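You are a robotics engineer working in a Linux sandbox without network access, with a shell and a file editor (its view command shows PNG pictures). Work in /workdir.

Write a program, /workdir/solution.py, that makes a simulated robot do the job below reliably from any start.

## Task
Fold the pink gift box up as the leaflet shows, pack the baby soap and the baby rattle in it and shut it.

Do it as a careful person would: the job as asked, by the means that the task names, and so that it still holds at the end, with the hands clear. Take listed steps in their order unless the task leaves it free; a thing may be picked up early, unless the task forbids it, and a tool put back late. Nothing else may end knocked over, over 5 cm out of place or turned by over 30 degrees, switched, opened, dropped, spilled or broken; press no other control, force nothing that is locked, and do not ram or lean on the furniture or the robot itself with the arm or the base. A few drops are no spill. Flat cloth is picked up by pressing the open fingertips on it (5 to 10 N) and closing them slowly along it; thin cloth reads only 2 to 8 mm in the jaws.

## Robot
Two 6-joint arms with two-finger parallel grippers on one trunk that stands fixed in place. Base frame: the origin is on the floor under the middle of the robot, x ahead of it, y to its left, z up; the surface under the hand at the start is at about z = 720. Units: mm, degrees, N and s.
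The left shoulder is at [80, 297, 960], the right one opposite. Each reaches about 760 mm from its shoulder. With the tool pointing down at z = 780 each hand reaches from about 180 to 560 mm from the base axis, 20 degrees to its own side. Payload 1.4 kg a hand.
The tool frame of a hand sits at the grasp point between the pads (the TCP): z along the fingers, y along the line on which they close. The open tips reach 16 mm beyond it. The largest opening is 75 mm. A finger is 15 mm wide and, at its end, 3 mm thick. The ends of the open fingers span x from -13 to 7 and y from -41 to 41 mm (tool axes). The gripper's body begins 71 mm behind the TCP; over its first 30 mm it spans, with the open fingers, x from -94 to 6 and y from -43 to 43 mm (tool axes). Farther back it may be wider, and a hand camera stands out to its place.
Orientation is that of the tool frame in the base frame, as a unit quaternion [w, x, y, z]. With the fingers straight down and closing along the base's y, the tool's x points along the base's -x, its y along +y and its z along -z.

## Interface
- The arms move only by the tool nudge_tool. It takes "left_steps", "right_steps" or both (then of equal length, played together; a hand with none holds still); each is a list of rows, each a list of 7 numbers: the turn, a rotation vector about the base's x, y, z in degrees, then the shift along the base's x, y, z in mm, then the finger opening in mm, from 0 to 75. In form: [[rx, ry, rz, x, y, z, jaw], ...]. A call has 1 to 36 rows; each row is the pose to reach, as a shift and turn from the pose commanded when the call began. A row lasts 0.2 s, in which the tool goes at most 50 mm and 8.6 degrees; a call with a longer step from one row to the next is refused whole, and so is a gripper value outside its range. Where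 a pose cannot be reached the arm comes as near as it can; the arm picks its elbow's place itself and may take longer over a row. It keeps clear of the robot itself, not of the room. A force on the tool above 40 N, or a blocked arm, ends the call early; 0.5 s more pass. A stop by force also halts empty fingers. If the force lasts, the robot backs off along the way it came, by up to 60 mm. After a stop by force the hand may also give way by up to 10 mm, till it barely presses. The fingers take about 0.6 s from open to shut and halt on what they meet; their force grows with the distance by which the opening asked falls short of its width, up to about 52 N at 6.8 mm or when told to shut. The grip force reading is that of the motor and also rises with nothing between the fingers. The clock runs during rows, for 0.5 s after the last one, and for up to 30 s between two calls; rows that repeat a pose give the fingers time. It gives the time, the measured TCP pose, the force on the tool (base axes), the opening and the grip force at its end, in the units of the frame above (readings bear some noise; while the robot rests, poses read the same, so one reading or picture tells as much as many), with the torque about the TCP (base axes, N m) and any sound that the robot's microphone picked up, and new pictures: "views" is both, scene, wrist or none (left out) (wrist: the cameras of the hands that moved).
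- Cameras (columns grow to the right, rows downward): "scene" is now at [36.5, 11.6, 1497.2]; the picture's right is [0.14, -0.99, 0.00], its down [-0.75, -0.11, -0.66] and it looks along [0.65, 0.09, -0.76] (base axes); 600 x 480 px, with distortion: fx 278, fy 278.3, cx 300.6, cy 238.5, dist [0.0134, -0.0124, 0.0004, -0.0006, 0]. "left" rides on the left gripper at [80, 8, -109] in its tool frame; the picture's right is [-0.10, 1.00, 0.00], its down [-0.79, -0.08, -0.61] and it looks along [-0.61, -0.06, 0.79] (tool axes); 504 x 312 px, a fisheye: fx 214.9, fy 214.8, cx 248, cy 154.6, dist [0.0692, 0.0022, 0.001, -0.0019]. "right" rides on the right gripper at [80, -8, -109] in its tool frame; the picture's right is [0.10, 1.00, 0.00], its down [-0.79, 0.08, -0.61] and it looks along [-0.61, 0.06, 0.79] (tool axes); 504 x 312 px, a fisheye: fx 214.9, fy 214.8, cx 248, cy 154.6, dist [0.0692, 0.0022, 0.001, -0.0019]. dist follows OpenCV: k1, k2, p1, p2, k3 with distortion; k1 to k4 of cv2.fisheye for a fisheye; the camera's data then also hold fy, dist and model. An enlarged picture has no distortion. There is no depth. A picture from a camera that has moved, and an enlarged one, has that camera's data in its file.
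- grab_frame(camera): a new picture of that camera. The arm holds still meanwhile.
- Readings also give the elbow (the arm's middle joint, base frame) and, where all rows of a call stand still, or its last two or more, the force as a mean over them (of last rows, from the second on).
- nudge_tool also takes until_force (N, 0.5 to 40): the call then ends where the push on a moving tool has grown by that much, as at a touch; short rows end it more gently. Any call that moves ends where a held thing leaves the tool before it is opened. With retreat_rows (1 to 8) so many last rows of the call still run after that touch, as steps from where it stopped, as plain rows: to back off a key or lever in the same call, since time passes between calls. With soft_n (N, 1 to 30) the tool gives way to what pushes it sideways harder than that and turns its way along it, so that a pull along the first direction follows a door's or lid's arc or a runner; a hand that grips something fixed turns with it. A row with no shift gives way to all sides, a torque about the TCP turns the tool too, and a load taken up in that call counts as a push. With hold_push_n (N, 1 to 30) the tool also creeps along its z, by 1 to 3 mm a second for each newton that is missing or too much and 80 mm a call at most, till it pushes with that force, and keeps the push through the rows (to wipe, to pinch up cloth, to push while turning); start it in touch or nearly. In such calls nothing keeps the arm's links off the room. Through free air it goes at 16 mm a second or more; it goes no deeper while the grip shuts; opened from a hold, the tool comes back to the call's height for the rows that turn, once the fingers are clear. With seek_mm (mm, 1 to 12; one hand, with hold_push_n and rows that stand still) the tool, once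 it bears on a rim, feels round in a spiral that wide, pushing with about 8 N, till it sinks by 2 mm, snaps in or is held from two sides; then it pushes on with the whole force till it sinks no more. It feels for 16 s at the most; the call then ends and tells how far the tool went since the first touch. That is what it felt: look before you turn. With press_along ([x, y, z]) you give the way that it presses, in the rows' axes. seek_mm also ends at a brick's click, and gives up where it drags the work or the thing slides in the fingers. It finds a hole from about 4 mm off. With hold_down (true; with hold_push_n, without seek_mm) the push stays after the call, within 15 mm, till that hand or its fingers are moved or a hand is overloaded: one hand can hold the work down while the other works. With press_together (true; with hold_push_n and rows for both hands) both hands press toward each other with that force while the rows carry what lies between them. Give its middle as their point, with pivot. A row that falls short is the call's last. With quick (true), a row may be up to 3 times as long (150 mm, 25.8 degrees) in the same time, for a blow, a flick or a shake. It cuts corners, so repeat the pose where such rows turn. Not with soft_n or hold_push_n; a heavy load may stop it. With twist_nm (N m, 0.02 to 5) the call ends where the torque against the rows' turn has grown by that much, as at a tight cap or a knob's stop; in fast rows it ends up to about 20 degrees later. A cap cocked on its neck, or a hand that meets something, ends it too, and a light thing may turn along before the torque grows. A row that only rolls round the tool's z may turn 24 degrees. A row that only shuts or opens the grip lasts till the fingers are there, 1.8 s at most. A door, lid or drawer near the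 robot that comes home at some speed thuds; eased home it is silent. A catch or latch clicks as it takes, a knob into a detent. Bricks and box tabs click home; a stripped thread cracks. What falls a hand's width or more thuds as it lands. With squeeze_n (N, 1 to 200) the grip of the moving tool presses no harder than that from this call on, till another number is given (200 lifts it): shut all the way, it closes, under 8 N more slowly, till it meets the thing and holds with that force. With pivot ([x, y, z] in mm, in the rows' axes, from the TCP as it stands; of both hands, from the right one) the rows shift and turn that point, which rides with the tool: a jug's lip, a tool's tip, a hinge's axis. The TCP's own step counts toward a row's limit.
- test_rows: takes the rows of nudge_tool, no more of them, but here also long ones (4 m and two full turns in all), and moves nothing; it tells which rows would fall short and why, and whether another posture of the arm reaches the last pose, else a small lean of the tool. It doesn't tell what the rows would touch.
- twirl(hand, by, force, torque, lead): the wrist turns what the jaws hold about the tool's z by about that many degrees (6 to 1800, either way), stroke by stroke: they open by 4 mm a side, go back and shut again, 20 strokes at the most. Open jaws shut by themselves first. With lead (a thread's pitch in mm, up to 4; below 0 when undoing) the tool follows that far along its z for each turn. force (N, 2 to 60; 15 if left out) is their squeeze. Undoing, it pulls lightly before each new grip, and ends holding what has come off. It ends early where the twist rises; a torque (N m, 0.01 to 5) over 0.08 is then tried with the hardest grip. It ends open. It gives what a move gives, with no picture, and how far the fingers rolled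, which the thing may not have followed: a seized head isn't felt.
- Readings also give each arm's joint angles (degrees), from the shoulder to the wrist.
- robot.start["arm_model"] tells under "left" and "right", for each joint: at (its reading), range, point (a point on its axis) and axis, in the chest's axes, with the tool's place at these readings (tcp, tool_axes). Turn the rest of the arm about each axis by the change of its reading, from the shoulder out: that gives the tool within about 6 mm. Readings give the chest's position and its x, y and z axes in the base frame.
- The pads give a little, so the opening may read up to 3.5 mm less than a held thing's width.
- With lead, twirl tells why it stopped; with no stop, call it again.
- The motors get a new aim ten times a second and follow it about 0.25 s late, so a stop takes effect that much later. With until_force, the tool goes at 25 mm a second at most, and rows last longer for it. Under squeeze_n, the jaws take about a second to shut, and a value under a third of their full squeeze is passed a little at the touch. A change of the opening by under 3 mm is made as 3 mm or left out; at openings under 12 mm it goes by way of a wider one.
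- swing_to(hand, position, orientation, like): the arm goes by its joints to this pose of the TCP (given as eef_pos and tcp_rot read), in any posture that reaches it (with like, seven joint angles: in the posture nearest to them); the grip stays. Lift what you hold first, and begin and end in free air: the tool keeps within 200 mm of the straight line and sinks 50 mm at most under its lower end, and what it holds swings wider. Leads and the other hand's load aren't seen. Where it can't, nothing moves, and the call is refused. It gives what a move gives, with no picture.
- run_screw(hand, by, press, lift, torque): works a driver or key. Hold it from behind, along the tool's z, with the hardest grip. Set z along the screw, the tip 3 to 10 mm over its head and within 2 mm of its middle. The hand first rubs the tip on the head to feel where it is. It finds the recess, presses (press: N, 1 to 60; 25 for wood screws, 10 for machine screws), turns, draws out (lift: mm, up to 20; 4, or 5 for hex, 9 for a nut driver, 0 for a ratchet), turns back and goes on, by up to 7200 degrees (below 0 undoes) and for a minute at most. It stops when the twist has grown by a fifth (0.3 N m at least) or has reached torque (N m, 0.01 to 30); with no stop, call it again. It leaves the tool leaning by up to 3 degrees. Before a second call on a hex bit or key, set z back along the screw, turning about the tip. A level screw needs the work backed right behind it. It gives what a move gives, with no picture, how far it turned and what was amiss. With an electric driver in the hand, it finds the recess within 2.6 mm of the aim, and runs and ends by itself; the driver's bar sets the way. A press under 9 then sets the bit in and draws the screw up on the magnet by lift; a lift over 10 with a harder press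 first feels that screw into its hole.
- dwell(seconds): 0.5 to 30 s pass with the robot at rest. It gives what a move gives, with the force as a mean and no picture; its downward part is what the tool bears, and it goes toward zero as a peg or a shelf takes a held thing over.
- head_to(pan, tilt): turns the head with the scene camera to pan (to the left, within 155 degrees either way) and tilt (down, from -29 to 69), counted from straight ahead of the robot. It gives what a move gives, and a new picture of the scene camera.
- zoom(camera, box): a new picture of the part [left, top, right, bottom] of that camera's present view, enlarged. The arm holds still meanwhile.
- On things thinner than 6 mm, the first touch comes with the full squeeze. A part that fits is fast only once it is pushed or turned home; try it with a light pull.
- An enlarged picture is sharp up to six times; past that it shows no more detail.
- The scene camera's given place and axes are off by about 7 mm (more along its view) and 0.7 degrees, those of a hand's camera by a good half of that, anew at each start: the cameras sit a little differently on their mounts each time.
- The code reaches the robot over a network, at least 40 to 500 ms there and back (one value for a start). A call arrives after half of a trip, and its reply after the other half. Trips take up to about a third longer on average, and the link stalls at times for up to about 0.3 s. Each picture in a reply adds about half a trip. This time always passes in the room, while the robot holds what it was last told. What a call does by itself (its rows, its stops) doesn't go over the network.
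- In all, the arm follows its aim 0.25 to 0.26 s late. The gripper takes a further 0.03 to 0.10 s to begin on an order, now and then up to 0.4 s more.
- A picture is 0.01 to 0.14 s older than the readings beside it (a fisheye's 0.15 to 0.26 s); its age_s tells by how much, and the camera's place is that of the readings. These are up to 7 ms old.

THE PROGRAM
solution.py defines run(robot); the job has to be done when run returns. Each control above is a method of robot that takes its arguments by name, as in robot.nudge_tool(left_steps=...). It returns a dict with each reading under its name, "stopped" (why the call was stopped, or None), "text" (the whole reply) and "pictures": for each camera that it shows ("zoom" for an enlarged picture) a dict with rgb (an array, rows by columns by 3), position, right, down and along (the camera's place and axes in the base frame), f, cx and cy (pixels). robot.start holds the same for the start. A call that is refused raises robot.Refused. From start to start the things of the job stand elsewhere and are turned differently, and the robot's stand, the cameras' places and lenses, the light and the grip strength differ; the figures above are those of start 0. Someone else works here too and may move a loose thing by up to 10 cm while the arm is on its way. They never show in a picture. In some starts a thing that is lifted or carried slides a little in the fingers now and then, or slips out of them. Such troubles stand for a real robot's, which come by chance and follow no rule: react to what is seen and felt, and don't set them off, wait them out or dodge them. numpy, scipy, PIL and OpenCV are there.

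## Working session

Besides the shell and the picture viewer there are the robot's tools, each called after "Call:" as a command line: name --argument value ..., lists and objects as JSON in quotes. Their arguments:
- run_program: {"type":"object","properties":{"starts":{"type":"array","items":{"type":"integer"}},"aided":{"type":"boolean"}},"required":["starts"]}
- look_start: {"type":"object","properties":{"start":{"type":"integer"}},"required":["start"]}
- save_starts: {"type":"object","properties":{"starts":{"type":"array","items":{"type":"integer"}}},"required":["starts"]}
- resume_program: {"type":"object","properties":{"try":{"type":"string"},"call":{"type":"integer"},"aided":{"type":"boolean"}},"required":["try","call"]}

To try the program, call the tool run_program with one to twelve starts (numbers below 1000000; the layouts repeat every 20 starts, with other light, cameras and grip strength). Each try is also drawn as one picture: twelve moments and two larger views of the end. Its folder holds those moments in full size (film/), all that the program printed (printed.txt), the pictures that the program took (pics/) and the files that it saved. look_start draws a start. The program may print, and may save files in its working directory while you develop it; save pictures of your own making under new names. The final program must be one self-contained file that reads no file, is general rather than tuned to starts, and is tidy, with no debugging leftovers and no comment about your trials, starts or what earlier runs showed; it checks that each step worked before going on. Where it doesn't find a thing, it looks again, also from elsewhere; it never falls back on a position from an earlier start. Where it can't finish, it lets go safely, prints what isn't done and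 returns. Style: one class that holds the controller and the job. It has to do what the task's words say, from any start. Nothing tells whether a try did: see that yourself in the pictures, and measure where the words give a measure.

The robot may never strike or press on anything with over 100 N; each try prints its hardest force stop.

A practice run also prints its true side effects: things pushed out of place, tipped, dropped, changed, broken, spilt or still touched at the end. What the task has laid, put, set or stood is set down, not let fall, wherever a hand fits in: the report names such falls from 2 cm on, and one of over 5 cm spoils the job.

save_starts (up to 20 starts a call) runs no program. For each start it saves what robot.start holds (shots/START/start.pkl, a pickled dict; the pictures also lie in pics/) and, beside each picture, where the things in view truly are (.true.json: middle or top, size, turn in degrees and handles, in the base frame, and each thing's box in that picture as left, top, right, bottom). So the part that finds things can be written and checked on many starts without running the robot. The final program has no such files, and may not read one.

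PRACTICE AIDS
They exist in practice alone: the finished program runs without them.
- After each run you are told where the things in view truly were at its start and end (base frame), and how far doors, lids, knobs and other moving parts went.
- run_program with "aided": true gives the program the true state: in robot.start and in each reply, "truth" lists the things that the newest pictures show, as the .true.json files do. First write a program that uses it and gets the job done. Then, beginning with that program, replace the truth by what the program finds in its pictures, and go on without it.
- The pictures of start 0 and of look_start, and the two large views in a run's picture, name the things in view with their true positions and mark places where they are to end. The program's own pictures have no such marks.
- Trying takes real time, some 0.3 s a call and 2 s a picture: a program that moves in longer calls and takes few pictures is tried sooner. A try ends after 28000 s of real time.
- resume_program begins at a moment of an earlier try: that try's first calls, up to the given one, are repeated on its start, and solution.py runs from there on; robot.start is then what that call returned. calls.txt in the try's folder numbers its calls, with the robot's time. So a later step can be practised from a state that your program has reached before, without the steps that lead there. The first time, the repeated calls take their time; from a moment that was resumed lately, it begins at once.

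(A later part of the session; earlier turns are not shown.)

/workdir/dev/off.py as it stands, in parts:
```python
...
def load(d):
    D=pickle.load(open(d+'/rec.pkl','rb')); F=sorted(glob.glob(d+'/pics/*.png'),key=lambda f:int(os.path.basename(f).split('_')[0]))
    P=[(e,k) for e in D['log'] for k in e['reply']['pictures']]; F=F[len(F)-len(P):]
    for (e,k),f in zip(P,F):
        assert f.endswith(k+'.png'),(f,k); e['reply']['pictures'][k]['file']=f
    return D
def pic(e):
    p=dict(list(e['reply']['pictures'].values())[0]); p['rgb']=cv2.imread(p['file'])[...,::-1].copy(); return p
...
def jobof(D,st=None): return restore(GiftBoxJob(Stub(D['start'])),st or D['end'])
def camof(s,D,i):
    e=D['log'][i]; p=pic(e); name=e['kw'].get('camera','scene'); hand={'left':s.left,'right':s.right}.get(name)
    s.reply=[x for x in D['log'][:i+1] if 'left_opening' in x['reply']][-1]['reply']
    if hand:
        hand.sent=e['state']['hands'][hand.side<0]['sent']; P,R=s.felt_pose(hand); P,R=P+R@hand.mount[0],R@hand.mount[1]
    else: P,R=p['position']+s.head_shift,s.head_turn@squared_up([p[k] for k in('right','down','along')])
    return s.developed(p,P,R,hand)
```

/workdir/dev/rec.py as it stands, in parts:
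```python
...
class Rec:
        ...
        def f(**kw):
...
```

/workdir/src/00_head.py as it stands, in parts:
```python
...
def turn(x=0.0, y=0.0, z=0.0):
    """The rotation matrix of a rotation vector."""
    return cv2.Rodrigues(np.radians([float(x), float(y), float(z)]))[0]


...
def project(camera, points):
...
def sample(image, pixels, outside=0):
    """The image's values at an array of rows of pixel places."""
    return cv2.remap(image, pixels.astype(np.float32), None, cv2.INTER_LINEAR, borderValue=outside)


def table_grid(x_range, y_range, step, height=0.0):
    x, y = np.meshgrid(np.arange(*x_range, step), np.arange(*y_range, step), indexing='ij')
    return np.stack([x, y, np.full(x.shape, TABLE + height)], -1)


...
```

```bash
cd /workdir && echo == 13; grep "roll_over" runs/048_start13/trace.txt | cut -c1-150 | tail -5; for s in 0 8 15; do echo == $s; awk '/clamp_front/{f=1} f' runs/048_start$s/trace.txt | grep -v "park\|hover" | cut -c1-190 | sed 's/  */ /g' | tail -n +2 | awk -v s=$s 's==0 || /LOOK|tuck_flap|press_lid/'; done
```

```text
== 13
540 1002 roll_over:1043 l [  0 -70  21][  0 -60  21] j9 g36 F[ 0  0 23] [384.  39. 179.]   
541 1003 roll_over:1044 l [  5 -71  16][  5 -61  16] j9 g37 F[ 1  0 34] [384.  39. 179.]  inner=105.4 top=74.9 
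542 1006 roll_over:1045 l [  0 -69  20][ -1 -60  20] j9 g36 F[ 6 -3  9] [384.  39. 179.]  inner=104.4 top=75.9 
543 1007 roll_over:1046 l [ -1 -72  19][ -2 -53  19] j18 g0 F[ 0  0 -3] [384.  39. 179.]  inner=103.3 
544 1009 roll_over:1049 l [ -5 -71  92][ -5 -52  92] j18 g0 F[ 1  0 -3] [384.  39. 179.]   
== 0
512 LOOK clamp_front:1096 [0.72] err [ 1.4 -2.6 -0.7] 
513 953 clamp_front:1097 l [ 6 -80 22][ 6 -44 22] j35 g0 F[0 1 2] [ 359. 42. -177.] 
514 955 clamp_front:1098 l [ 4 -66 21][ 4 -56 21] j9 g36 F[0 0 4] [ 359. 40. -178.] inner=98.7 top=81.8 
515 956 clamp_front:1099 l [ 4 -65 21][ 4 -55 21] j9 g36 F[ 0 -1 4] [ 359. 40. -178.] 
516 958 carry_tray:867 l [ 3 -70 22][ 3 -59 22] j9 g36 F[ 4 -2 0] [ 374. 43. -180.] 
517 960 unclamp:1103 l [ 2 -82 23][ 2 -45 23] j36 g0 F[ 3 -1 2] [ 374. 43. -180.] inner=97.4 
518 961 unclamp:1104 l [ -1 -81 92][ -1 -44 92] j36 g0 F[ 0 0 -2] [ 374. 43. -180.] 
521 LOOK carry_tray:870 [0.72] err [ 0.6 -1.7 0.2] 
522 967 fold_up:928 r [ 77 383 194][ 78 459 194] j74 g0 F[-3 1 0] [ 374. 43. -180.] 
523 970 fold_up:929 r [143 198 79][ 68 200 80] j74 g0 F[ 0 -1 1] [ 374. 43. -180.] 
526 LOOK fold_up:929 [0.67] err [ 0.7 -1.6 0.3] 
527 973 land:877 r [140 200 11][ 64 200 12] j74 g0 F[ 0 -1 2] [ 374. 43. -180.] 
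528 976 land:878 r [139 201 -1][ 63 201 1] j74 g0 F[ 3 -1 32] [ 374. 43. -180.] 
529 978 pinch_up:886 r [128 199 0][ 62 199 2] j65 g13 F[ 3 0 28] [ 374. 43. -180.] wR=0.8 
530 980 pinch_up:893 r [111 197 41][ 68 198 7] j54 g4 F[ 8 3 17] [ 374. 43. -180.] wR=54.3 
531 984 pinch_up:894 r [136 195 21][ 60 195 11] j75 g0 F[-1 1 -3] [ 374. 44. -179.] wR=23.4 
534 LOOK fold_up:939 [0.64] err [ 1.5 -2.1 -0.3] wR=23(23) 
535 987 land:877 r [135 199 11][ 59 199 11] j75 g0 F[-3 -1 -2] [ 374. 44. -179.] 
536 990 land:878 r [135 204 -1][ 59 204 1] j75 g0 F[ 1 0 31] [ 374. 44. -179.] 
537 992 pinch_up:886 r [123 202 0][ 57 202 3] j65 g10 F[ 5 -2 29] [ 374. 44. -179.] 
538 994 pinch_up:893 r [ 95 200 32][ 60 200 7] j42 g0 F[ 5 1 24] [ 374. 44. -179.] wR=94.5 
539 998 pinch_up:894 r [129 197 21][ 54 198 11] j75 g0 F[ 0 0 -2] [ 374. 44. -179.] wR=46.4 
542 LOOK fold_up:939 [0.65] err [ 1.4 -2.2 -0.4] top=77(82) inner=102(97) wR=47(46) 
543 1001 land:877 r [123 199 12][ 47 199 12] j75 g0 F[-4 -2 -3] [ 374. 44. -179.] 
544 1004 land:878 r [126 204 -1][ 50 204 1] j75 g0 F[ 1 -1 29] [ 374. 44. -179.] 
545 1008 sweep_over:916 r [ 75 200 29][ 50 201 8] j32 g0 F[ 6 1 25] [ 374. 44. -179.] wR=122.9 
546 1013 sweep_over:919 r [117 196 10][ 41 197 10] j75 g0 F[-1 0 -2] [ 374. 44. -179.] wR=64.6 
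549 LOOK fold_up:939 [0.73] err [ 1. -2.1 -0.4] top=76(82) inner=103(97) wR=64(65) 
550 1015 land:877 r [109 193 12][ 33 193 14] j75 g0 F[ 1 -1 -1] [ 374. 44. -179.] 
551 1018 land:878 r [114 201 -1][ 38 200 0] j74 g0 F[ 3 -1 31] [ 374. 44. -179.] 
552 1024 sweep_over:916 r [ 58 198 17][ 38 198 7] j21 g0 F[ 0 -1 26] [ 374. 44. -179.] wR=158.7 
553 1030 sweep_over:918 [ 374. 44. -179.] 
554 1034 sweep_over:919 r [107 194 10][ 31 194 10] j75 g0 F[ 0 1 -3] [ 374. 44. -179.] wR=93.5 
557 LOOK fold_up:939 [0.69] err [ 1. -2. -0.4] top=75(82) inner=104(97) wR=93(94) 
558 1038 fold_up:932 r [104 192 84][ 27 192 85] j75 g0 F[ 1 -1 -3] [ 374. 44. -179.] 
559 1039 fold_up:928 r [107 195 85][ 31 194 85] j75 g0 F[ 1 -1 -2] [ 374. 44. -179.] 
560 1042 fold_up:929 r [-64 193 82][-140 193 80] j75 g0 F[7 2 0] [ 374. 44. -179.] 
563 LOOK fold_up:929 [0.68] err [ 1.1 -2.1 -0.4] top=75(82) inner=104(97) 
564 1045 land:877 r [-51 198 13][-127 198 9] j75 g0 F[-1 0 2] [ 374. 44. -179.] 
565 1048 land:878 r [-51 197 2][-127 198 -1] j74 g0 F[ 1 1 30] [ 374. 44. -179.] 
566 1054 pinch_up:886 r [-54 197 4][-126 197 1] j71 g14 F[-1 0 26] [ 374. 44. -179.] wL=0.6 
567 1057 pinch_up:893 r [-59 198 5][-107 198 39] j58 g5 F[-6 0 15] [ 374. 44. -179.] wL=56 
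568 1060 pinch_up:894 r [-56 197 6][-131 197 16] j75 g0 F[-1 0 -3] [ 373. 45. -180.] wL=24 
571 LOOK fold_up:939 [0.75] err [ 1.2 -2.3 0. ] top=75(82) inner=104(97) wL=25(24) 
572 1063 land:877 r [-56 193 11][-132 193 10] j75 g0 F[5 2 1] [ 373. 45. -180.] 
573 1066 land:878 r [-47 195 1][-123 195 -2] j74 g0 F[ 5 0 30] [ 373. 45. -180.] 
574 1072 pinch_up:886 r [-50 194 4][-122 193 2] j71 g9 F[-1 0 25] [ 374. 45. -180.] wL=24.7 
575 1075 pinch_up:893 r [-51 196 4][-90 196 32] j46 g0 F[-4 0 15] [ 374. 45. -180.] wL=95.1 
576 1079 pinch_up:894 r [-52 194 7][-127 193 17] j75 g0 F[-1 -1 -3] [ 374. 45. -180.] wL=46.5 
579 LOOK fold_up:939 [0.75] err [ 0.8 -2.3 0.1] top=74(82) inner=104(97) wL=47(46) 
580 1082 land:877 r [-46 193 12][-122 193 10] j75 g0 F[5 1 1] [ 374. 45. -180.] 
581 1085 land:878 r [-39 195 3][-115 194 -1] j74 g0 F[ 4 0 31] [ 374. 45. -180.] 
582 1089 sweep_over:916 r [-40 197 2][-67 197 22] j32 g0 F[-2 1 28] [ 374. 45. -180.] wL=127.6 
583 1093 sweep_over:919 r [-39 196 5][-115 195 3] j75 g0 F[ 0 0 -2] [ 374. 45. -180.] wL=66.3 
586 LOOK fold_up:939 [0.74] err [ 1.3 -2.4 0.2] top=74(82) inner=104(97) wL=66(66) 
587 1096 land:877 r [-30 196 10][-107 196 7] j75 g0 F[-4 -2 -2] [ 374. 45. -180.] 
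588 1098 land:878 r [-26 197 3][-101 197 0] j74 g0 F[ 3 0 32] [ 374. 45. -180.] 
589 1104 sweep_over:916 r [-26 200 1][-48 200 12] j23 g0 F[ 1 0 30] [ 374. 45. -180.] wL=160.7 
590 1110 sweep_over:918 [ 374. 45. -180.] 
591 1114 sweep_over:919 r [-29 196 7][-105 195 6] j75 g0 F[ 0 -1 -4] [ 374. 45. -180.] wL=94.1 
594 LOOK fold_up:939 [0.7] err [ 1.6 -2.3 0.2] top=74(82) inner=105(97) wL=87(94) 
595 1117 land:877 r [-15 198 10][-91 198 7] j75 g0 F[-3 0 -2] [ 374. 45. -180.] 
596 1120 land:878 r [-14 198 3][-90 198 -1] j74 g0 F[ 3 1 31] [ 374. 45. -180.] 
597 1126 sweep_over:916 r [-19 200 1][-46 200 14] j28 g0 F[ 0 1 26] [ 376. 45. -180.] wL=160.3 
598 1131 sweep_over:918 [ 376. 45. -180.] 
599 1136 sweep_over:919 r [-18 196 7][-94 196 7] j75 g0 F[ 1 0 -2] [ 376. 45. -180.] wL=95.1 
602 LOOK fold_up:939 [0.72] err [ 0.9 -2.2 0.3] top=74(82) inner=105(97) wL=95(95) 
603 1140 fold_up:932 r [-20 194 81][-96 193 82] j75 g0 F[ 0 0 -2] [ 376. 45. -180.] 
604 1141 fold_up:928 r [-16 196 83][-92 195 82] j75 g0 F[ 1 0 -2] [ 376. 45. -180.] 
605 1145 fold_up:929 r [ 3 224 81][ 1 300 78] j75 g0 F[-3 0 -1] [ 376. 45. -180.] 
608 LOOK fold_up:929 [0.66] err [ 0.9 -2.3 0.3] top=71(82) inner=108(97) 
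609 1148 land:877 r [ 5 216 12][ 6 292 9] j75 g0 F[0 1 1] [ 376. 45. -180.] 
610 1151 land:878 r [ 5 215 2][ 5 292 0] j75 g0 F[ 1 1 32] [ 376. 45. -180.] 
611 1157 pinch_up:886 r [ 3 216 4][ 4 287 1] j69 g13 F[ 1 2 31] [ 376. 44. -180.] 
612 1159 pinch_up:893 r [ 4 219 6][ 4 267 41] j58 g5 F[ 3 3 25] [ 376. 44. -180.] flap=57.3 
613 1163 pinch_up:894 r [ 1 218 9][ 0 293 19] j74 g0 F[ 1 0 -2] [ 377. 46. -180.] eBR=81.4 flap=24.8 wL=94.1 
616 LOOK fold_up:939 [0.7] err [ 1.1 -2.2 0.1] top=71(82) inner=108(97) flap=24(25) 
617 1166 land:877 r [ 4 215 10][ 4 291 9] j74 g0 F[-3 -1 -2] [ 377. 46. -180.] 
618 1169 land:878 r [ 6 213 2][ 6 288 -1] j74 g0 F[ 0 -2 31] [ 377. 46. -180.] 
619 1175 pinch_up:886 r [ 4 214 4][ 4 283 2] j69 g10 F[ 1 2 31] [ 377. 44. -180.] eBL=84 
620 1177 pinch_up:893 r [ 5 214 6][ 4 252 33] j46 g0 F[ 4 2 24] [ 377. 44. -180.] flap=94.6 
621 1181 pinch_up:894 r [ 0 213 8][ 0 288 19] j75 g0 F[ 1 0 -3] [ 377. 44. -180.] flap=46.4 
624 LOOK fold_up:939 [0.72] err [ 1.3 -1.3 0.1] top=70(82) inner=108(97) flap=46(46) 
625 1184 land:877 r [ 4 205 10][ 4 281 9] j75 g0 F[-4 -2 -1] [ 377. 44. -180.] 
626 1187 land:878 r [ 9 203 2][ 9 279 0] j75 g0 F[ 0 -2 32] [ 377. 44. -180.] 
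627 1192 sweep_over:916 r [ 8 204 7][ 7 241 36] j46 g0 F[ 4 4 29] [ 377. 43. -180.] flap=107.3 
628 1199 sweep_over:918 [ 377. 43. -180.] 
629 1203 sweep_over:919 r [ 2 202 8][ 1 279 8] j75 g0 F[ 0 0 -3] [ 377. 43. -180.] flap=61.8 
632 LOOK fold_up:939 [0.68] err [ 1.5 -1.7 0. ] top=69(82) inner=109(97) flap=62(62) 
633 1207 fold_up:932 r [ -3 200 83][ -3 276 83] j75 g0 F[ 0 0 -1] [ 377. 43. -180.] 
636 LOOK [0.71] err [ 1.4 -1.6 0. ] top=69(82) inner=109(97) 
637 1213 clamp_front:1096 l [ 5 -82 83][ 6 -46 83] j35 g0 F[ 4 -2 -1] [ 377. 43. -180.] 
640 LOOK clamp_front:1096 [0.63] err [ 1.4 -1.7 0. ] top=68(82) inner=108(97) 
641 1217 clamp_front:1097 l [ 6 -79 22][ 6 -43 22] j35 g0 F[0 1 2] [ 377. 43. -180.] 
642 1219 clamp_front:1098 l [ 5 -64 19][ 5 -54 19] j9 g37 F[0 0 4] [377. 41. 180.] inner=98 top=82.4 
643 1220 clamp_front:1099 l [ 4 -66 19][ 4 -56 19] j9 g37 F[-1 1 13] [377. 41. 180.] 
644 1222 lift_lid:1063 r [ 7 264 66][ 7 296 50] j35 g0 F[ 5 -1 0] [377. 41. 180.] 
647 LOOK lift_lid:1063 [0.65] err [ 1.2 -2.5 -0.3] top=69(82) inner=111(98) 
648 1228 lift_lid:1064 r [ 3 249 21][ 3 252 19] j2 g28 F[1 1 4] [377. 41. 180.] flap=60.7 
649 1233 lift_lid:1065 r [ 2 171 154][ 2 174 156] j2 g26 F[ 6 5 -2] [ 378. 41. -180.] 2 inner=97 top=83.5 front=90.4 sR=88.9 eBR=83.1 lid=25.1 flap=51 
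650 1236 lift_lid:1067 r [ -4 222 130][ -4 256 125] j34 g0 F[ 1 -1 -2] [ 377. 41. -180.] front=89.6 eBR=81.9 eBL=84.5 lid=8.2 flap=60.4 
651 1238 lift_lid:1068 r [ 0 285 140][ 1 294 137] j9 g0 F[ 5 0 -1] [ 377. 41. -180.] back=8.9 
654 LOOK lift_lid:1069 [0.6] err [ 0.4 -1.7 -0. ] top=67(84) inner=112(97) back=15(9) lid=0(8) 
655 1242 raise_back:1086 r [ 3 277 79][ 3 280 74] j5 g0 F[ 4 -2 2] [ 377. 41. -180.] 
656 1244 raise_back:1087 r [ 3 231 30][ 3 234 24] j5 g0 F[-3 2 -2] [ 377. 41. -180.] 
657 1248 raise_back:1088 r [ 2 152 115][ 2 156 110] j5 g0 F[-5 3 -3] [ 377. 41. -180.] 1 front=90.4 back=36.1 lid=25.4 
658 1252 raise_back:1090 r [ 2 56 141][ 2 59 136] j5 g0 F[4 2 1] [ 377. 41. -180.] 1 back=80 lid=22.4 
659 1257 raise_back:1091 [ 377. 41. -180.] back=82 lid=20.5 
660 1262 raise_back:1092 r [ 0 202 57][ 0 206 52] j5 g0 F[ 4 -2 0] [ 377. 41. -180.] front=89.6 back=39.5 lid=9.8 
661 1264 unclamp:1103 l [ 5 -82 18][ 5 -44 18] j36 g0 F[ 2 -1 1] [ 377. 41. -180.] inner=95.6 
662 1265 unclamp:1104 l [ 0 -80 91][ 0 -43 91] j36 g0 F[ 0 0 -2] [ 377. 41. -180.] 
666 LOOK [0.62] err [ 1.2 -0.7 0.1] top=66(84) inner=112(96) back=47(40) lid=0(10) wL=100(94) 
667 1276 lower_lid:1120 l [ 4 -109 84][ 4 -102 96] j13 g0 F[ 0 -1 2] [ 377. 41. -180.] 
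670 LOOK lower_lid:1120 [0.54] err [-0.4 -1.1 0.1] top=66(84) inner=112(96) back=47(40) lid=0(10) eFR=83(90) eFL=82(90) 
671 1279 lower_lid:1121 l [ 6 -93 48][ 6 -87 61] j13 g0 F[ 0 -1 2] [ 377. 41. -180.] 
672 1283 lower_lid:1122 l [ 0 -70 42][ 0 -62 56] j14 g9 F[ 1 -3 22] [ 378. 39. -179.] front=90.1 back=38.6 
673 1286 lower_lid:1123 r [ 7 182 68][ 8 228 7] j75 g0 F[0 1 2] [ 378. 39. -179.] eFR=90.3 
674 1288 lower_lid:1124 r [ 2 143 98][ 3 187 36] j75 g0 F[-3 3 -2] [ 378. 39. -179.] back=48.4 
675 1289 lower_lid:1125 l [ -1 -69 42][ -1 -62 55] j14 g9 F[ 1 -5 24] [ 378. 39. -179.] 
676 1294 lower_lid:1126 r [ 0 41 122][ 1 85 59] j75 g0 F[3 2 3] [ 378. 39. -179.] back=90.5 eBR=90 eBL=90 lid=21.9 
677 1296 lower_lid:1128 r [-2 -6 98][-2 60 61] j75 g0 F[5 5 2] [ 378. 39. -180.] lid=59.4 
678 1298 lower_lid:1131 r [-1 -5 96][-1 61 59] j75 g0 F[-3 -1 1] [ 378. 39. -180.] lid=59.9 
679 1299 lower_lid:1132 r [-1 -5 97][-1 61 59] j75 g0 F[2 3 6] [ 378. 39. -180.] lid=59.4 
680 1302 lower_lid:1134 l [ 0 -121 98][ 0 -114 111] j13 g0 F[ 1 2 -1] [ 378. 39. -180.] front=89.5 
683 LOOK [0.51] err [ 0.6 -0.9 0.4] top=66(84) inner=112(96) flap=58(60) eFR=79(90) eBR=85(90) eFL=80(90) eBL=86(90) lid=59.9
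684 1306 tuck_flap:1156 l [ 4 -73 104][ 4 -70 109] j5 g0 F[ 0 -1 2] [ 378. 39. -180.] eFR=89.6 
685 1308 tuck_flap:1159 l [ 2 -67 89][ 2 -64 94] j5 g0 F[ 0 -1 2] r [ 0 -7 98][ 0 59 59] j75 g0 F[ 4 3 10] [ 378. 39. -180.] lid=60.8 flap=75.5 
686 1309 tuck_flap:1159 l [ 4 -58 81][ 4 -55 86] j5 g0 F[ 0 -3 3] r [ 1 -8 98][ 1 58 60] j75 g0 F[ 5 5 13] [ 378. 39. -179.] lid=61.5 flap=91.1 
687 1311 tuck_flap:1159 l [ 6 -53 74][ 6 -50 80] j5 g0 F[ 0 -6 3] r [ 2 -8 97][ 2 58 59] j75 g0 F[ 4 8 17] [ 378. 39. -179.] lid=67.9 flap=107.4 
688 1313 tuck_flap:1161 l [ 2 -53 64][ 2 -50 69] j5 g0 F[ 3 -2 2] r [ 2 -12 90][ 2 57 59] j75 g0 F[ 4 9 20] [ 378. 39. -180.] lid=68.8 flap=110.8 
689 1314 tuck_flap:1161 l [ 2 -51 57][ 2 -49 62] j5 g0 F[ 3 -4 3] r [ 1 -14 82][ 1 58 58] j75 g0 F[ 4 7 20] [ 378. 39. -180.] lid=71.6 flap=114.1 
690 1316 tuck_flap:1162 l [ -2 -100 95][ -2 -97 100] j5 g0 F[ 0 1 -1] r [ 0 -15 78][ 0 58 57] j75 g0 F[ 3 3 10] [ 378. 39. -180.] back=90 lid=73.9 flap=99 
693 LOOK [0.6] err [ 0.9 -2.4 0.5] top=67(84) inner=114(96) flap=98(99) wR=100(93) eFR=80(90) eBR=84(90) eFL=82(90) 
694 1320 press_lid:1168 r [ 0 -18 56][ 1 58 56] j75 g0 F[ 4 4 12] [ 378. 39. -179.] back=87.6 eBL=89.5 lid=92.5 flap=87.3 
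695 1323 press_lid:1169 r [ -2 -19 121][ -2 57 121] j75 g0 F[ 0 0 -3] [ 378. 39. -179.] 
699 LOOK [0.62] err [ 0.7 -4.3 -0.6] top=68(84) inner=115(96) wR=108(93) eFR=80(90) eBR=83(90) eFL=82(90) 
700 1342 [ 378. 39. -179.] 
702 LOOK [0.65] err [ 0.7 -3.9 -0.6] top=67(84) inner=113(96) wR=108(93) eFR=79(90) eBR=84(90) eFL=82(90) 
== 8
563 LOOK clamp_front:1096 [0.68] err [ 1.6 -1.8 -0. ] 
572 LOOK carry_tray:870 [0.71] err [ 2. -0.9 -0.2] 
577 LOOK fold_up:929 [0.63] err [ 2. -0.9 -0.1] 
585 LOOK fold_up:939 [0.64] err [ 2.2 -0.8 0.4] wR=24(25) 
593 LOOK fold_up:939 [0.64] err [ 2.1 -0.7 0.3] wR=48(47) 
600 LOOK fold_up:939 [0.73] err [ 1.9 -0.6 0.3] top=76(81) inner=103(98) wR=64(65) 
608 LOOK fold_up:939 [0.67] err [ 1.8 -0.4 0.3] top=75(81) inner=104(98) wR=90(90) 
614 LOOK fold_up:929 [0.65] err [ 1.8 -0.5 0.3] top=75(81) inner=104(98) 
622 LOOK fold_up:939 [0.73] err [ 1.9 -1.5 -0.2] top=73(81) inner=106(98) wL=26(26) 
630 LOOK fold_up:939 [0.71] err [ 1.8 -1.5 -0.2] top=71(81) inner=107(98) wL=46(46) 
637 LOOK fold_up:939 [0.72] err [ 2.3 -0.6 -0.2] top=70(81) inner=109(98) wL=66(66) 
645 LOOK fold_up:939 [0.65] err [ 1.8 -0.5 -0.1] top=69(81) inner=110(98) wL=95(94) 
651 LOOK fold_up:929 [0.61] err [ 1.8 -0.7 -0.1] top=65(81) inner=114(98) 
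659 LOOK fold_up:939 [0.66] err [ 2. -0.3 -0. ] top=64(81) inner=113(98) flap=22(26) 
667 LOOK fold_up:939 [0.67] err [ 1.4 -0.4 -0.1] top=65(81) inner=114(98) flap=46(46) 
675 LOOK fold_up:939 [0.64] err [ 1.5 -0.6 -0.1] top=65(81) inner=114(98) flap=61(61) 
679 LOOK [0.73] err [ 1.7 -0.6 -0.2] top=64(81) inner=114(98) 
683 LOOK clamp_front:1096 [0.62] err [ 1.7 -0.7 -0.2] top=64(81) inner=114(98) 
690 LOOK lift_lid:1063 [0.5] err [ 1.8 -0.8 -0.2] top=64(81) inner=116(99) 
697 LOOK lift_lid:1069 [0.61] err [ 2. -1.1 0.2] top=62(82) inner=118(99) back=13(13) 
709 LOOK [0.67] err [ 1.3 -0.9 0.1] top=61(82) inner=116(98) back=44(44) 
713 LOOK lower_lid:1120 [0.63] err [ 1.4 -1.2 0.1] top=61(82) inner=116(98) eFR=82(90) eFL=82(90) 
726 LOOK [0.51] err [1.8 0.4 0.2] top=61(82) inner=117(98) flap=58(61) wR=95(90) eFR=81(91) eBR=86(90) eFL=82(91) 
727 1463 tuck_flap:1156 l [ 2 -72 104][ 2 -70 109] j4 g0 F[0 0 2] [376. 37. 180.] eFL=89.6 eFR=89.6 
728 1464 tuck_flap:1159 l [ 2 -67 89][ 2 -64 94] j4 g0 F[-1 -2 2] r [ 0 -5 96][ 0 61 58] j75 g0 F[ 4 5 10] [376. 37. 180.] flap=75.7 lid=60.3 
729 1466 tuck_flap:1159 l [ 2 -59 81][ 2 -56 85] j4 g0 F[ 1 -2 3] r [ 0 -5 96][ 0 61 59] j75 g0 F[ 2 5 12] [376. 37. 180.] flap=90.8 lid=61 
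730 1468 tuck_flap:1159 l [ 5 -50 74][ 5 -47 79] j4 g0 F[-2 -4 2] r [ 1 -5 96][ 1 61 58] j75 g0 F[ 1 9 20] [376. 37. 180.] flap=110.2 
731 1470 tuck_flap:1161 l [ 6 -50 63][ 6 -48 68] j4 g0 F[ 5 -2 3] r [ 0 -9 90][ 1 60 58] j75 g0 F[ 3 9 19] [376. 38. 180.] flap=113 lid=64.5 
732 1471 tuck_flap:1161 l [ 5 -49 56][ 5 -47 61] j4 g0 F[ 4 -3 3] r [ 0 -12 82][ 0 60 58] j75 g0 F[ 3 8 19] [376. 38. 180.] flap=116.4 lid=70.8 
733 1473 tuck_flap:1162 l [ 0 -97 93][ 0 -95 98] j4 g0 F[ 0 1 -2] r [ -1 -13 79][ 0 60 57] j75 g0 F[ 3 3 10] [376. 38. 180.] flap=99.5 lid=73.2 
736 LOOK [0.62] err [ 1.8 -0.2 0.2] top=62(82) inner=118(98) flap=97(99) wR=101(90) eFR=82(90) eBR=86(90) eFL=82(90) lid=73.7
737 1478 press_lid:1168 r [ -1 -14 54][-1 62 56] j75 g0 F[ 4 3 10] [376. 38. 180.] flap=86.7 back=87.6 eBL=89.5 lid=93 eBR=89.5 
738 1481 press_lid:1169 r [ -2 -15 120][ -2 61 121] j75 g0 F[ 0 0 -2] [376. 38. 180.] 
742 LOOK [0.62] err [ 1.9 -0.2 0.2] top=65(82) inner=121(98) wR=111(90) eFR=83(90) eFL=83(90) 
745 LOOK [0.69] err [ 1.9 -0.1 0.2] top=65(82) inner=121(98) wR=111(90) eFR=83(90) eFL=83(90) 
== 15
595 LOOK clamp_front:1096 [0.73] err [-3. -2.1 0.5] 
604 LOOK carry_tray:870 [0.75] err [-2.4 -2.6 -0.3] 
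609 LOOK fold_up:929 [0.63] err [-2.4 -2.4 -0.3] 
617 LOOK fold_up:939 [0.67] err [-2.4 -2.5 -0.3] wR=8(9) 
625 LOOK fold_up:939 [0.67] err [-2.5 -2.3 0.4] wR=30(29) 
633 LOOK fold_up:939 [0.68] err [-2.7 -2.2 0.4] top=76(80) inner=103(99) wR=46(46) 
640 LOOK fold_up:939 [0.69] err [-2.5 -2.1 0.3] top=75(80) inner=104(99) wR=64(64) 
648 LOOK fold_up:939 [0.68] err [-2.2 -1.9 0.3] top=74(80) inner=105(99) wR=92(92) 
654 LOOK fold_up:929 [0.75] err [-2.4 -1.9 0.2] top=74(80) inner=105(99) 
663 LOOK fold_up:939 [0.76] err [-2.3 -1.5 0.3] top=74(80) inner=105(99) wL=27(25) 
669 LOOK fold_up:929 [0.74] err [-2.3 -1.7 0.3] top=74(80) inner=105(99) 
677 LOOK fold_up:939 [0.76] err [-3. -2.3 0.1] top=74(80) inner=105(99) wL=45(45) 
684 LOOK fold_up:939 [0.75] err [-2.4 -2.4 0.2] top=74(80) inner=105(99) wL=69(69) 
692 LOOK fold_up:939 [0.74] err [-2.8 -2.4 0.3] top=74(80) inner=105(99) wL=96(96) 
698 LOOK fold_up:929 [0.63] err [-2.9 -2.4 0.3] top=71(80) inner=108(99) 
706 LOOK fold_up:939 [0.67] err [-2.1 -1.9 -0.2] top=71(80) inner=108(99) flap=23(24) eBR=89(84) 
714 LOOK fold_up:939 [0.66] err [-2.2 -2.2 -0.2] top=71(80) inner=108(99) flap=47(47) eBR=89(84) 
722 LOOK fold_up:939 [0.69] err [-2.2 -2.1 -0.2] top=70(80) inner=109(99) flap=63(62) eBR=89(84) 
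726 LOOK [0.77] err [-2.1 -2.1 -0.2] top=70(80) inner=109(99) eBR=89(84) 
731 LOOK clamp_front:1096 [0.69] err [-2.1 -2. -0.2] top=70(80) inner=108(99) 
740 LOOK carry_tray:870 [0.76] err [-2.1 -1.8 0.1] top=70(80) inner=109(99) 
744 LOOK clamp_front:1096 [0.66] err [-2.1 -2. 0.1] top=69(80) inner=110(99) 
751 LOOK lift_lid:1063 [0.62] err [-2. -2. 0.] top=69(81) inner=111(99) 
758 LOOK lift_lid:1069 [0.66] err [-2.1 -1.5 0.3] top=67(82) inner=113(99) back=14(14) 
770 LOOK [0.71] err [-2.6 -1.4 0.3] top=66(81) inner=112(98) back=44(44) 
774 LOOK lower_lid:1120 [0.6] err [-2.6 -1.6 0.3] top=66(81) inner=112(98) eFR=82(90) eFL=82(90) 
787 LOOK [0.48] err [-2.3 -1.5 0.3] top=66(82) inner=112(98) flap=59(62) eFR=80(90) eFL=81(90) 
788 1691 tuck_flap:1156 l [ 4 -75 103][ 4 -72 108] j4 g0 F[-1 -1 2] [ 380. 45. -180.] 
789 1693 tuck_flap:1159 l [ 4 -67 89][ 4 -64 94] j4 g0 F[ 0 -2 3] r [ 1 -5 95][ 0 61 57] j75 g0 F[3 3 5] [ 380. 45. -180.] flap=75 
790 1695 tuck_flap:1159 l [ 4 -59 81][ 4 -56 86] j4 g0 F[ 0 -3 3] r [ 2 -6 94][ 1 60 57] j75 g0 F[3 5 7] [ 380. 45. -180.] flap=90.1 
791 1697 tuck_flap:1159 l [ 5 -51 75][ 5 -48 80] j4 g0 F[ 0 -3 3] r [ 2 -6 94][ 2 60 56] j75 g0 F[ 2 7 13] [ 380. 45. -180.] flap=107.4 
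792 1699 tuck_flap:1161 l [ 4 -51 64][ 4 -48 69] j4 g0 F[ 3 -1 2] r [ 2 -9 86][ 1 60 56] j75 g0 F[ 2 7 18] [ 380. 45. -180.] flap=111.8 lid=65.6 
793 1701 tuck_flap:1161 l [ 3 -51 56][ 3 -49 61] j4 g0 F[ 4 -3 3] r [ 1 -13 79][ 1 60 55] j75 g0 F[ 3 7 17] [ 380. 45. -180.] flap=114 lid=71.5 
794 1703 tuck_flap:1162 l [ -1 -98 95][ -1 -96 100] j4 g0 F[ 0 1 -2] r [ 1 -10 75][ 0 63 55] j75 g0 F[2 4 9] [ 380. 45. -180.] flap=94.4 eBR=89.4 lid=78.8 back=86.3 eBL=89.4 
797 LOOK [0.55] err [-2.4 -1.2 0.3] top=67(82) inner=113(98) flap=85(94) eFR=82(90) eFL=82(90) 
798 1709 press_lid:1168 r [ -1 -14 53][-1 62 54] j75 g0 F[ 3 3 11] [ 380. 45. -180.] wR=91.7 flap=86.6 lid=93.2 back=87.7 wL=95 
799 1712 press_lid:1169 r [ -2 -15 121][ -2 62 122] j75 g0 F[ 1 -1 -2] [ 380. 45. -180.] 
803 LOOK [0.61] err [-2.4 -4.2 0.3] top=69(82) inner=116(98) eFR=83(90) eFL=82(90) 
806 LOOK [0.64] err [-2.4 -4.8 0.3] top=67(82) inner=114(98) wR=98(92) eFR=81(90) eFL=82(90) 
```

```bash
cd /workdir && cat dev/off.py; python3 - <<'E'
import pickle,glob
d=pickle.load(open('runs/043_start0/rec.pkl','rb'))
fs=sorted(glob.glob('runs/043_start0/pics/*.png')); print(len(fs),[f.split('/')[-1] for f in fs[-9:]])
print([(i+1,l['call'],l['kw'].get('camera')) for i,l in enumerate(d['log'])][-22:])
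E
```

```text
# offline helpers: load(run dir) -> rec with rgb attached
import pickle,glob,os,sys,numpy as np,cv2
sys.path.insert(0,'/workdir/dev'); from mont import mont
np.set_printoptions(precision=2,suppress=True,linewidth=190)
def source(*extra):
    return ''.join(open(f).read() for f in sorted(glob.glob('/workdir/src/*.py'))+list(extra))
exec(compile(source(),'src','exec'))
def load(d):
    D=pickle.load(open(d+'/rec.pkl','rb')); F=sorted(glob.glob(d+'/pics/*.png'),key=lambda f:int(os.path.basename(f).split('_')[0]))
    P=[(e,k) for e in D['log'] for k in e['reply']['pictures']]; F=F[len(F)-len(P):]
    for (e,k),f in zip(P,F):
        assert f.endswith(k+'.png'),(f,k); e['reply']['pictures'][k]['file']=f
    return D
def pic(e):
    p=dict(list(e['reply']['pictures'].values())[0]); p['rgb']=cv2.imread(p['file'])[...,::-1].copy(); return p
class Stub:
    Refused=KeyError
    def __init__(s,start): s.start=start
def restore(s,st):
    import copy; st=copy.deepcopy(st)
    for k,v in st.items():
        if k=='hands':
            for h,d in zip(s.hands,v): vars(h).update(d)
        elif k=='overview': s.overview=SimpleNamespace(**v,pink=np.zeros((480,600)))
        else: setattr(s,k,v)
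    return s
def jobof(D,st=None): return restore(GiftBoxJob(Stub(D['start'])),st or D['end'])
def camof(s,D,i):
    e=D['log'][i]; p=pic(e); name=e['kw'].get('camera','scene'); hand={'left':s.left,'right':s.right}.get(name)
    s.reply=[x for x in D['log'][:i+1] if 'left_opening' in x['reply']][-1]['reply']
    if hand:
        hand.sent=e['state']['hands'][hand.side<0]['sent']; P,R=s.felt_pose(hand); P,R=P+R@hand.mount[0],R@hand.mount[1]
    else: P,R=p['position']+s.head_shift,s.head_turn@squared_up([p[k] for k in('right','down','along')])
    return s.developed(p,P,R,hand)
50 ['111_right.png', '112_zoom.png', '113_zoom.png', '115_zoom.png', '119_left.png', '122_left.png', '124_zoom.png', '128_right.png', '131_right.png']
[(87, 'nudge_tool', None), (88, 'dwell', None), (89, 'grab_frame', 'right'), (90, 'zoom', 'right'), (91, 'zoom', 'scene'), (92, 'nudge_tool', None), (93, 'zoom', 'scene'), (94, 'nudge_tool', None), (95, 'dwell', None), (96, 'grab_frame', 'left'), (97, 'nudge_tool', None), (98, 'dwell', None), (99, 'grab_frame', 'left'), (100, 'nudge_tool', None), (101, 'zoom', 'scene'), (102, 'nudge_tool', None), (103, 'dwell', None), (104, 'grab_frame', 'right'), (105, 'nudge_tool', None), (106, 'dwell', None), (107, 'grab_frame', 'right'), (108, 'nudge_tool', None)]
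```

```bash
cd /workdir && cat > dev/t33.py <<'E'
from off import *
rows=[]
for st in (0,4,8,13,15):
    D=load(f'runs/043_start{st}'); P=[e for e in D['log'] if e['reply']['pictures']][-6:]
    ims=[pic(P[k])['rgb'] for k in (0,2,3,5)]
    rows.append(np.hstack([cv2.resize(i,(int(i.shape[1]*250/i.shape[0]),250),interpolation=cv2.INTER_AREA) for i in ims]))
cv2.imwrite('pics/m.png',np.vstack(rows)[...,::-1])
E
python3 dev/t33.py
```

```text
(no output)
```

View /workdir/pics/m.png

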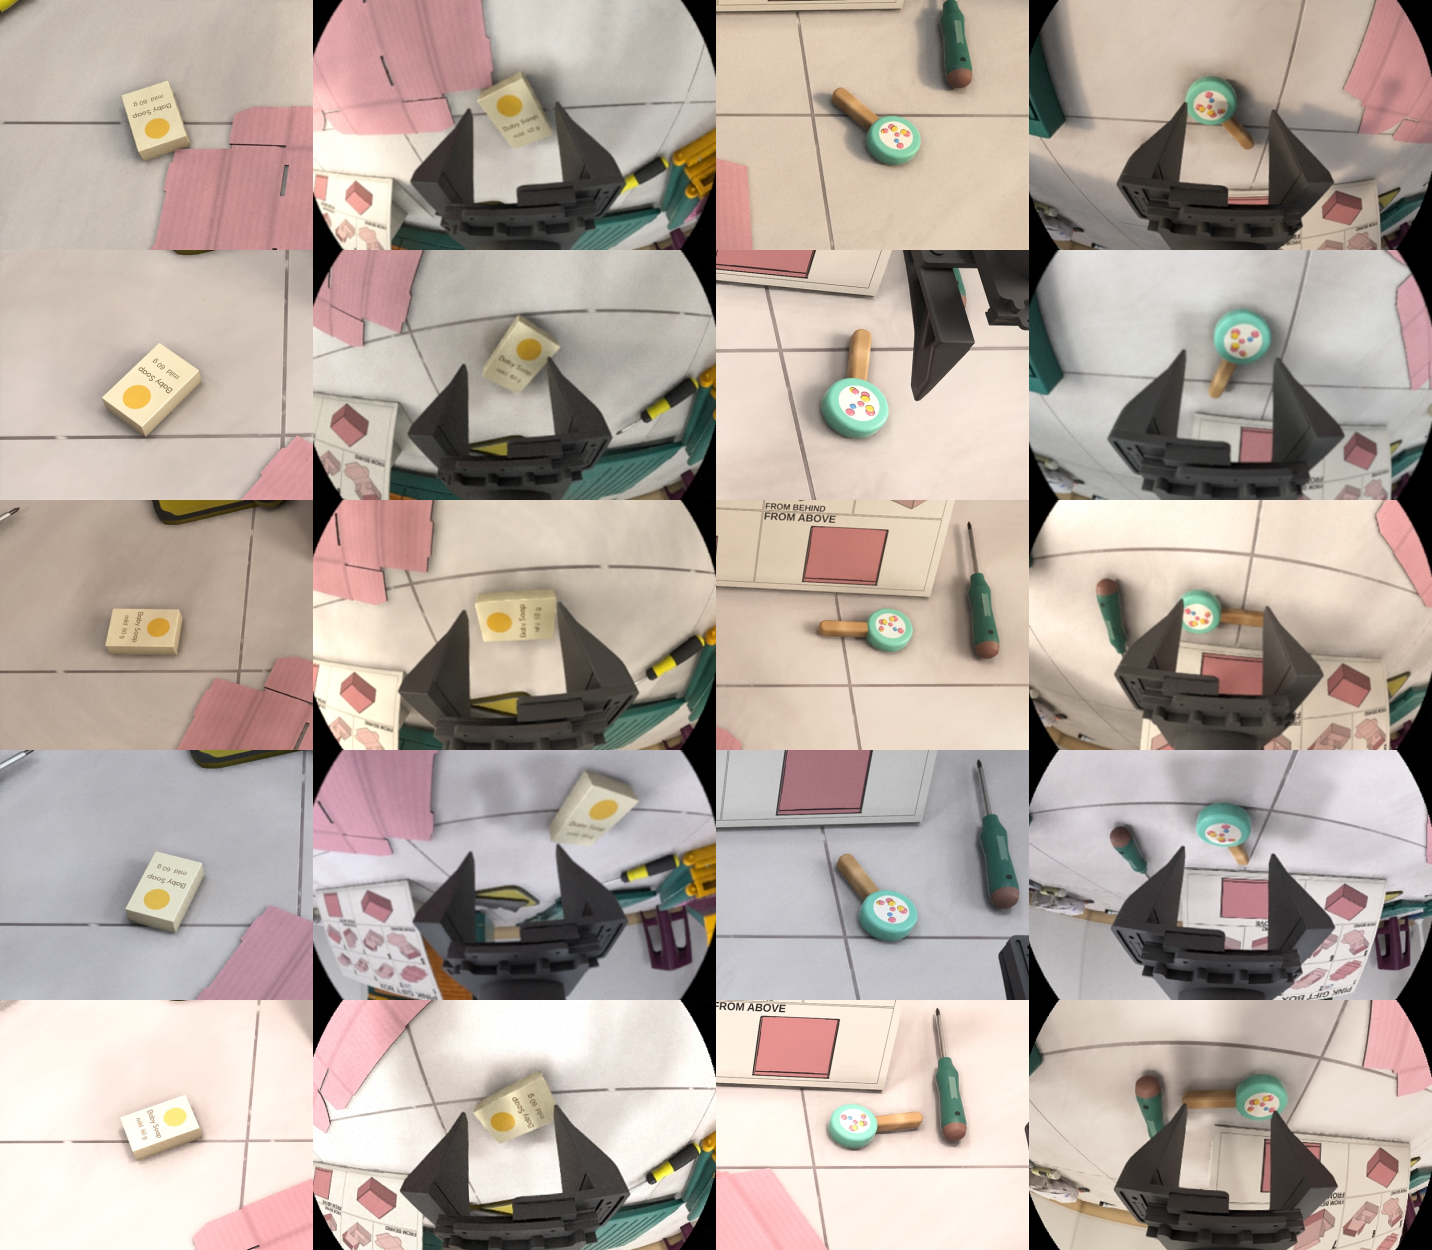

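```bash
cd /workdir && cat > dev/t34.py <<'E'
from off import *
rows=[]
for st in (0,4,15):
    D=load(f'runs/043_start{st}'); s=jobof(D); I=[i for i,e in enumerate(D['log']) if e['reply']['pictures']][-6:]
    row=[]
    for k,name in((0,'soap'),(1,'soap'),(3,'rattle'),(4,'rattle')):
        cam=camof(s,D,I[k]); t=D['log'][I[k]]['true'][name]
        g=table_grid((-45,45),(-65,65),1/3,18.5); g=g@turn(z=t[3]).T+[t[0],t[1],0]
        im=sample(cam.rgb,project(cam,g)).astype(np.uint8)
        for v in range(-60,61,10): im[:6+6*(v==0),(v+65)*3]=0
        for v in range(-40,41,10): im[(v+45)*3,:6+6*(v==0)]=0
        row.append(im)
    rows.append(np.hstack(row))
cv2.imwrite('pics/m.png',np.vstack(rows)[...,::-1])
E
python3 dev/t34.py
```

```text
(no output)
```

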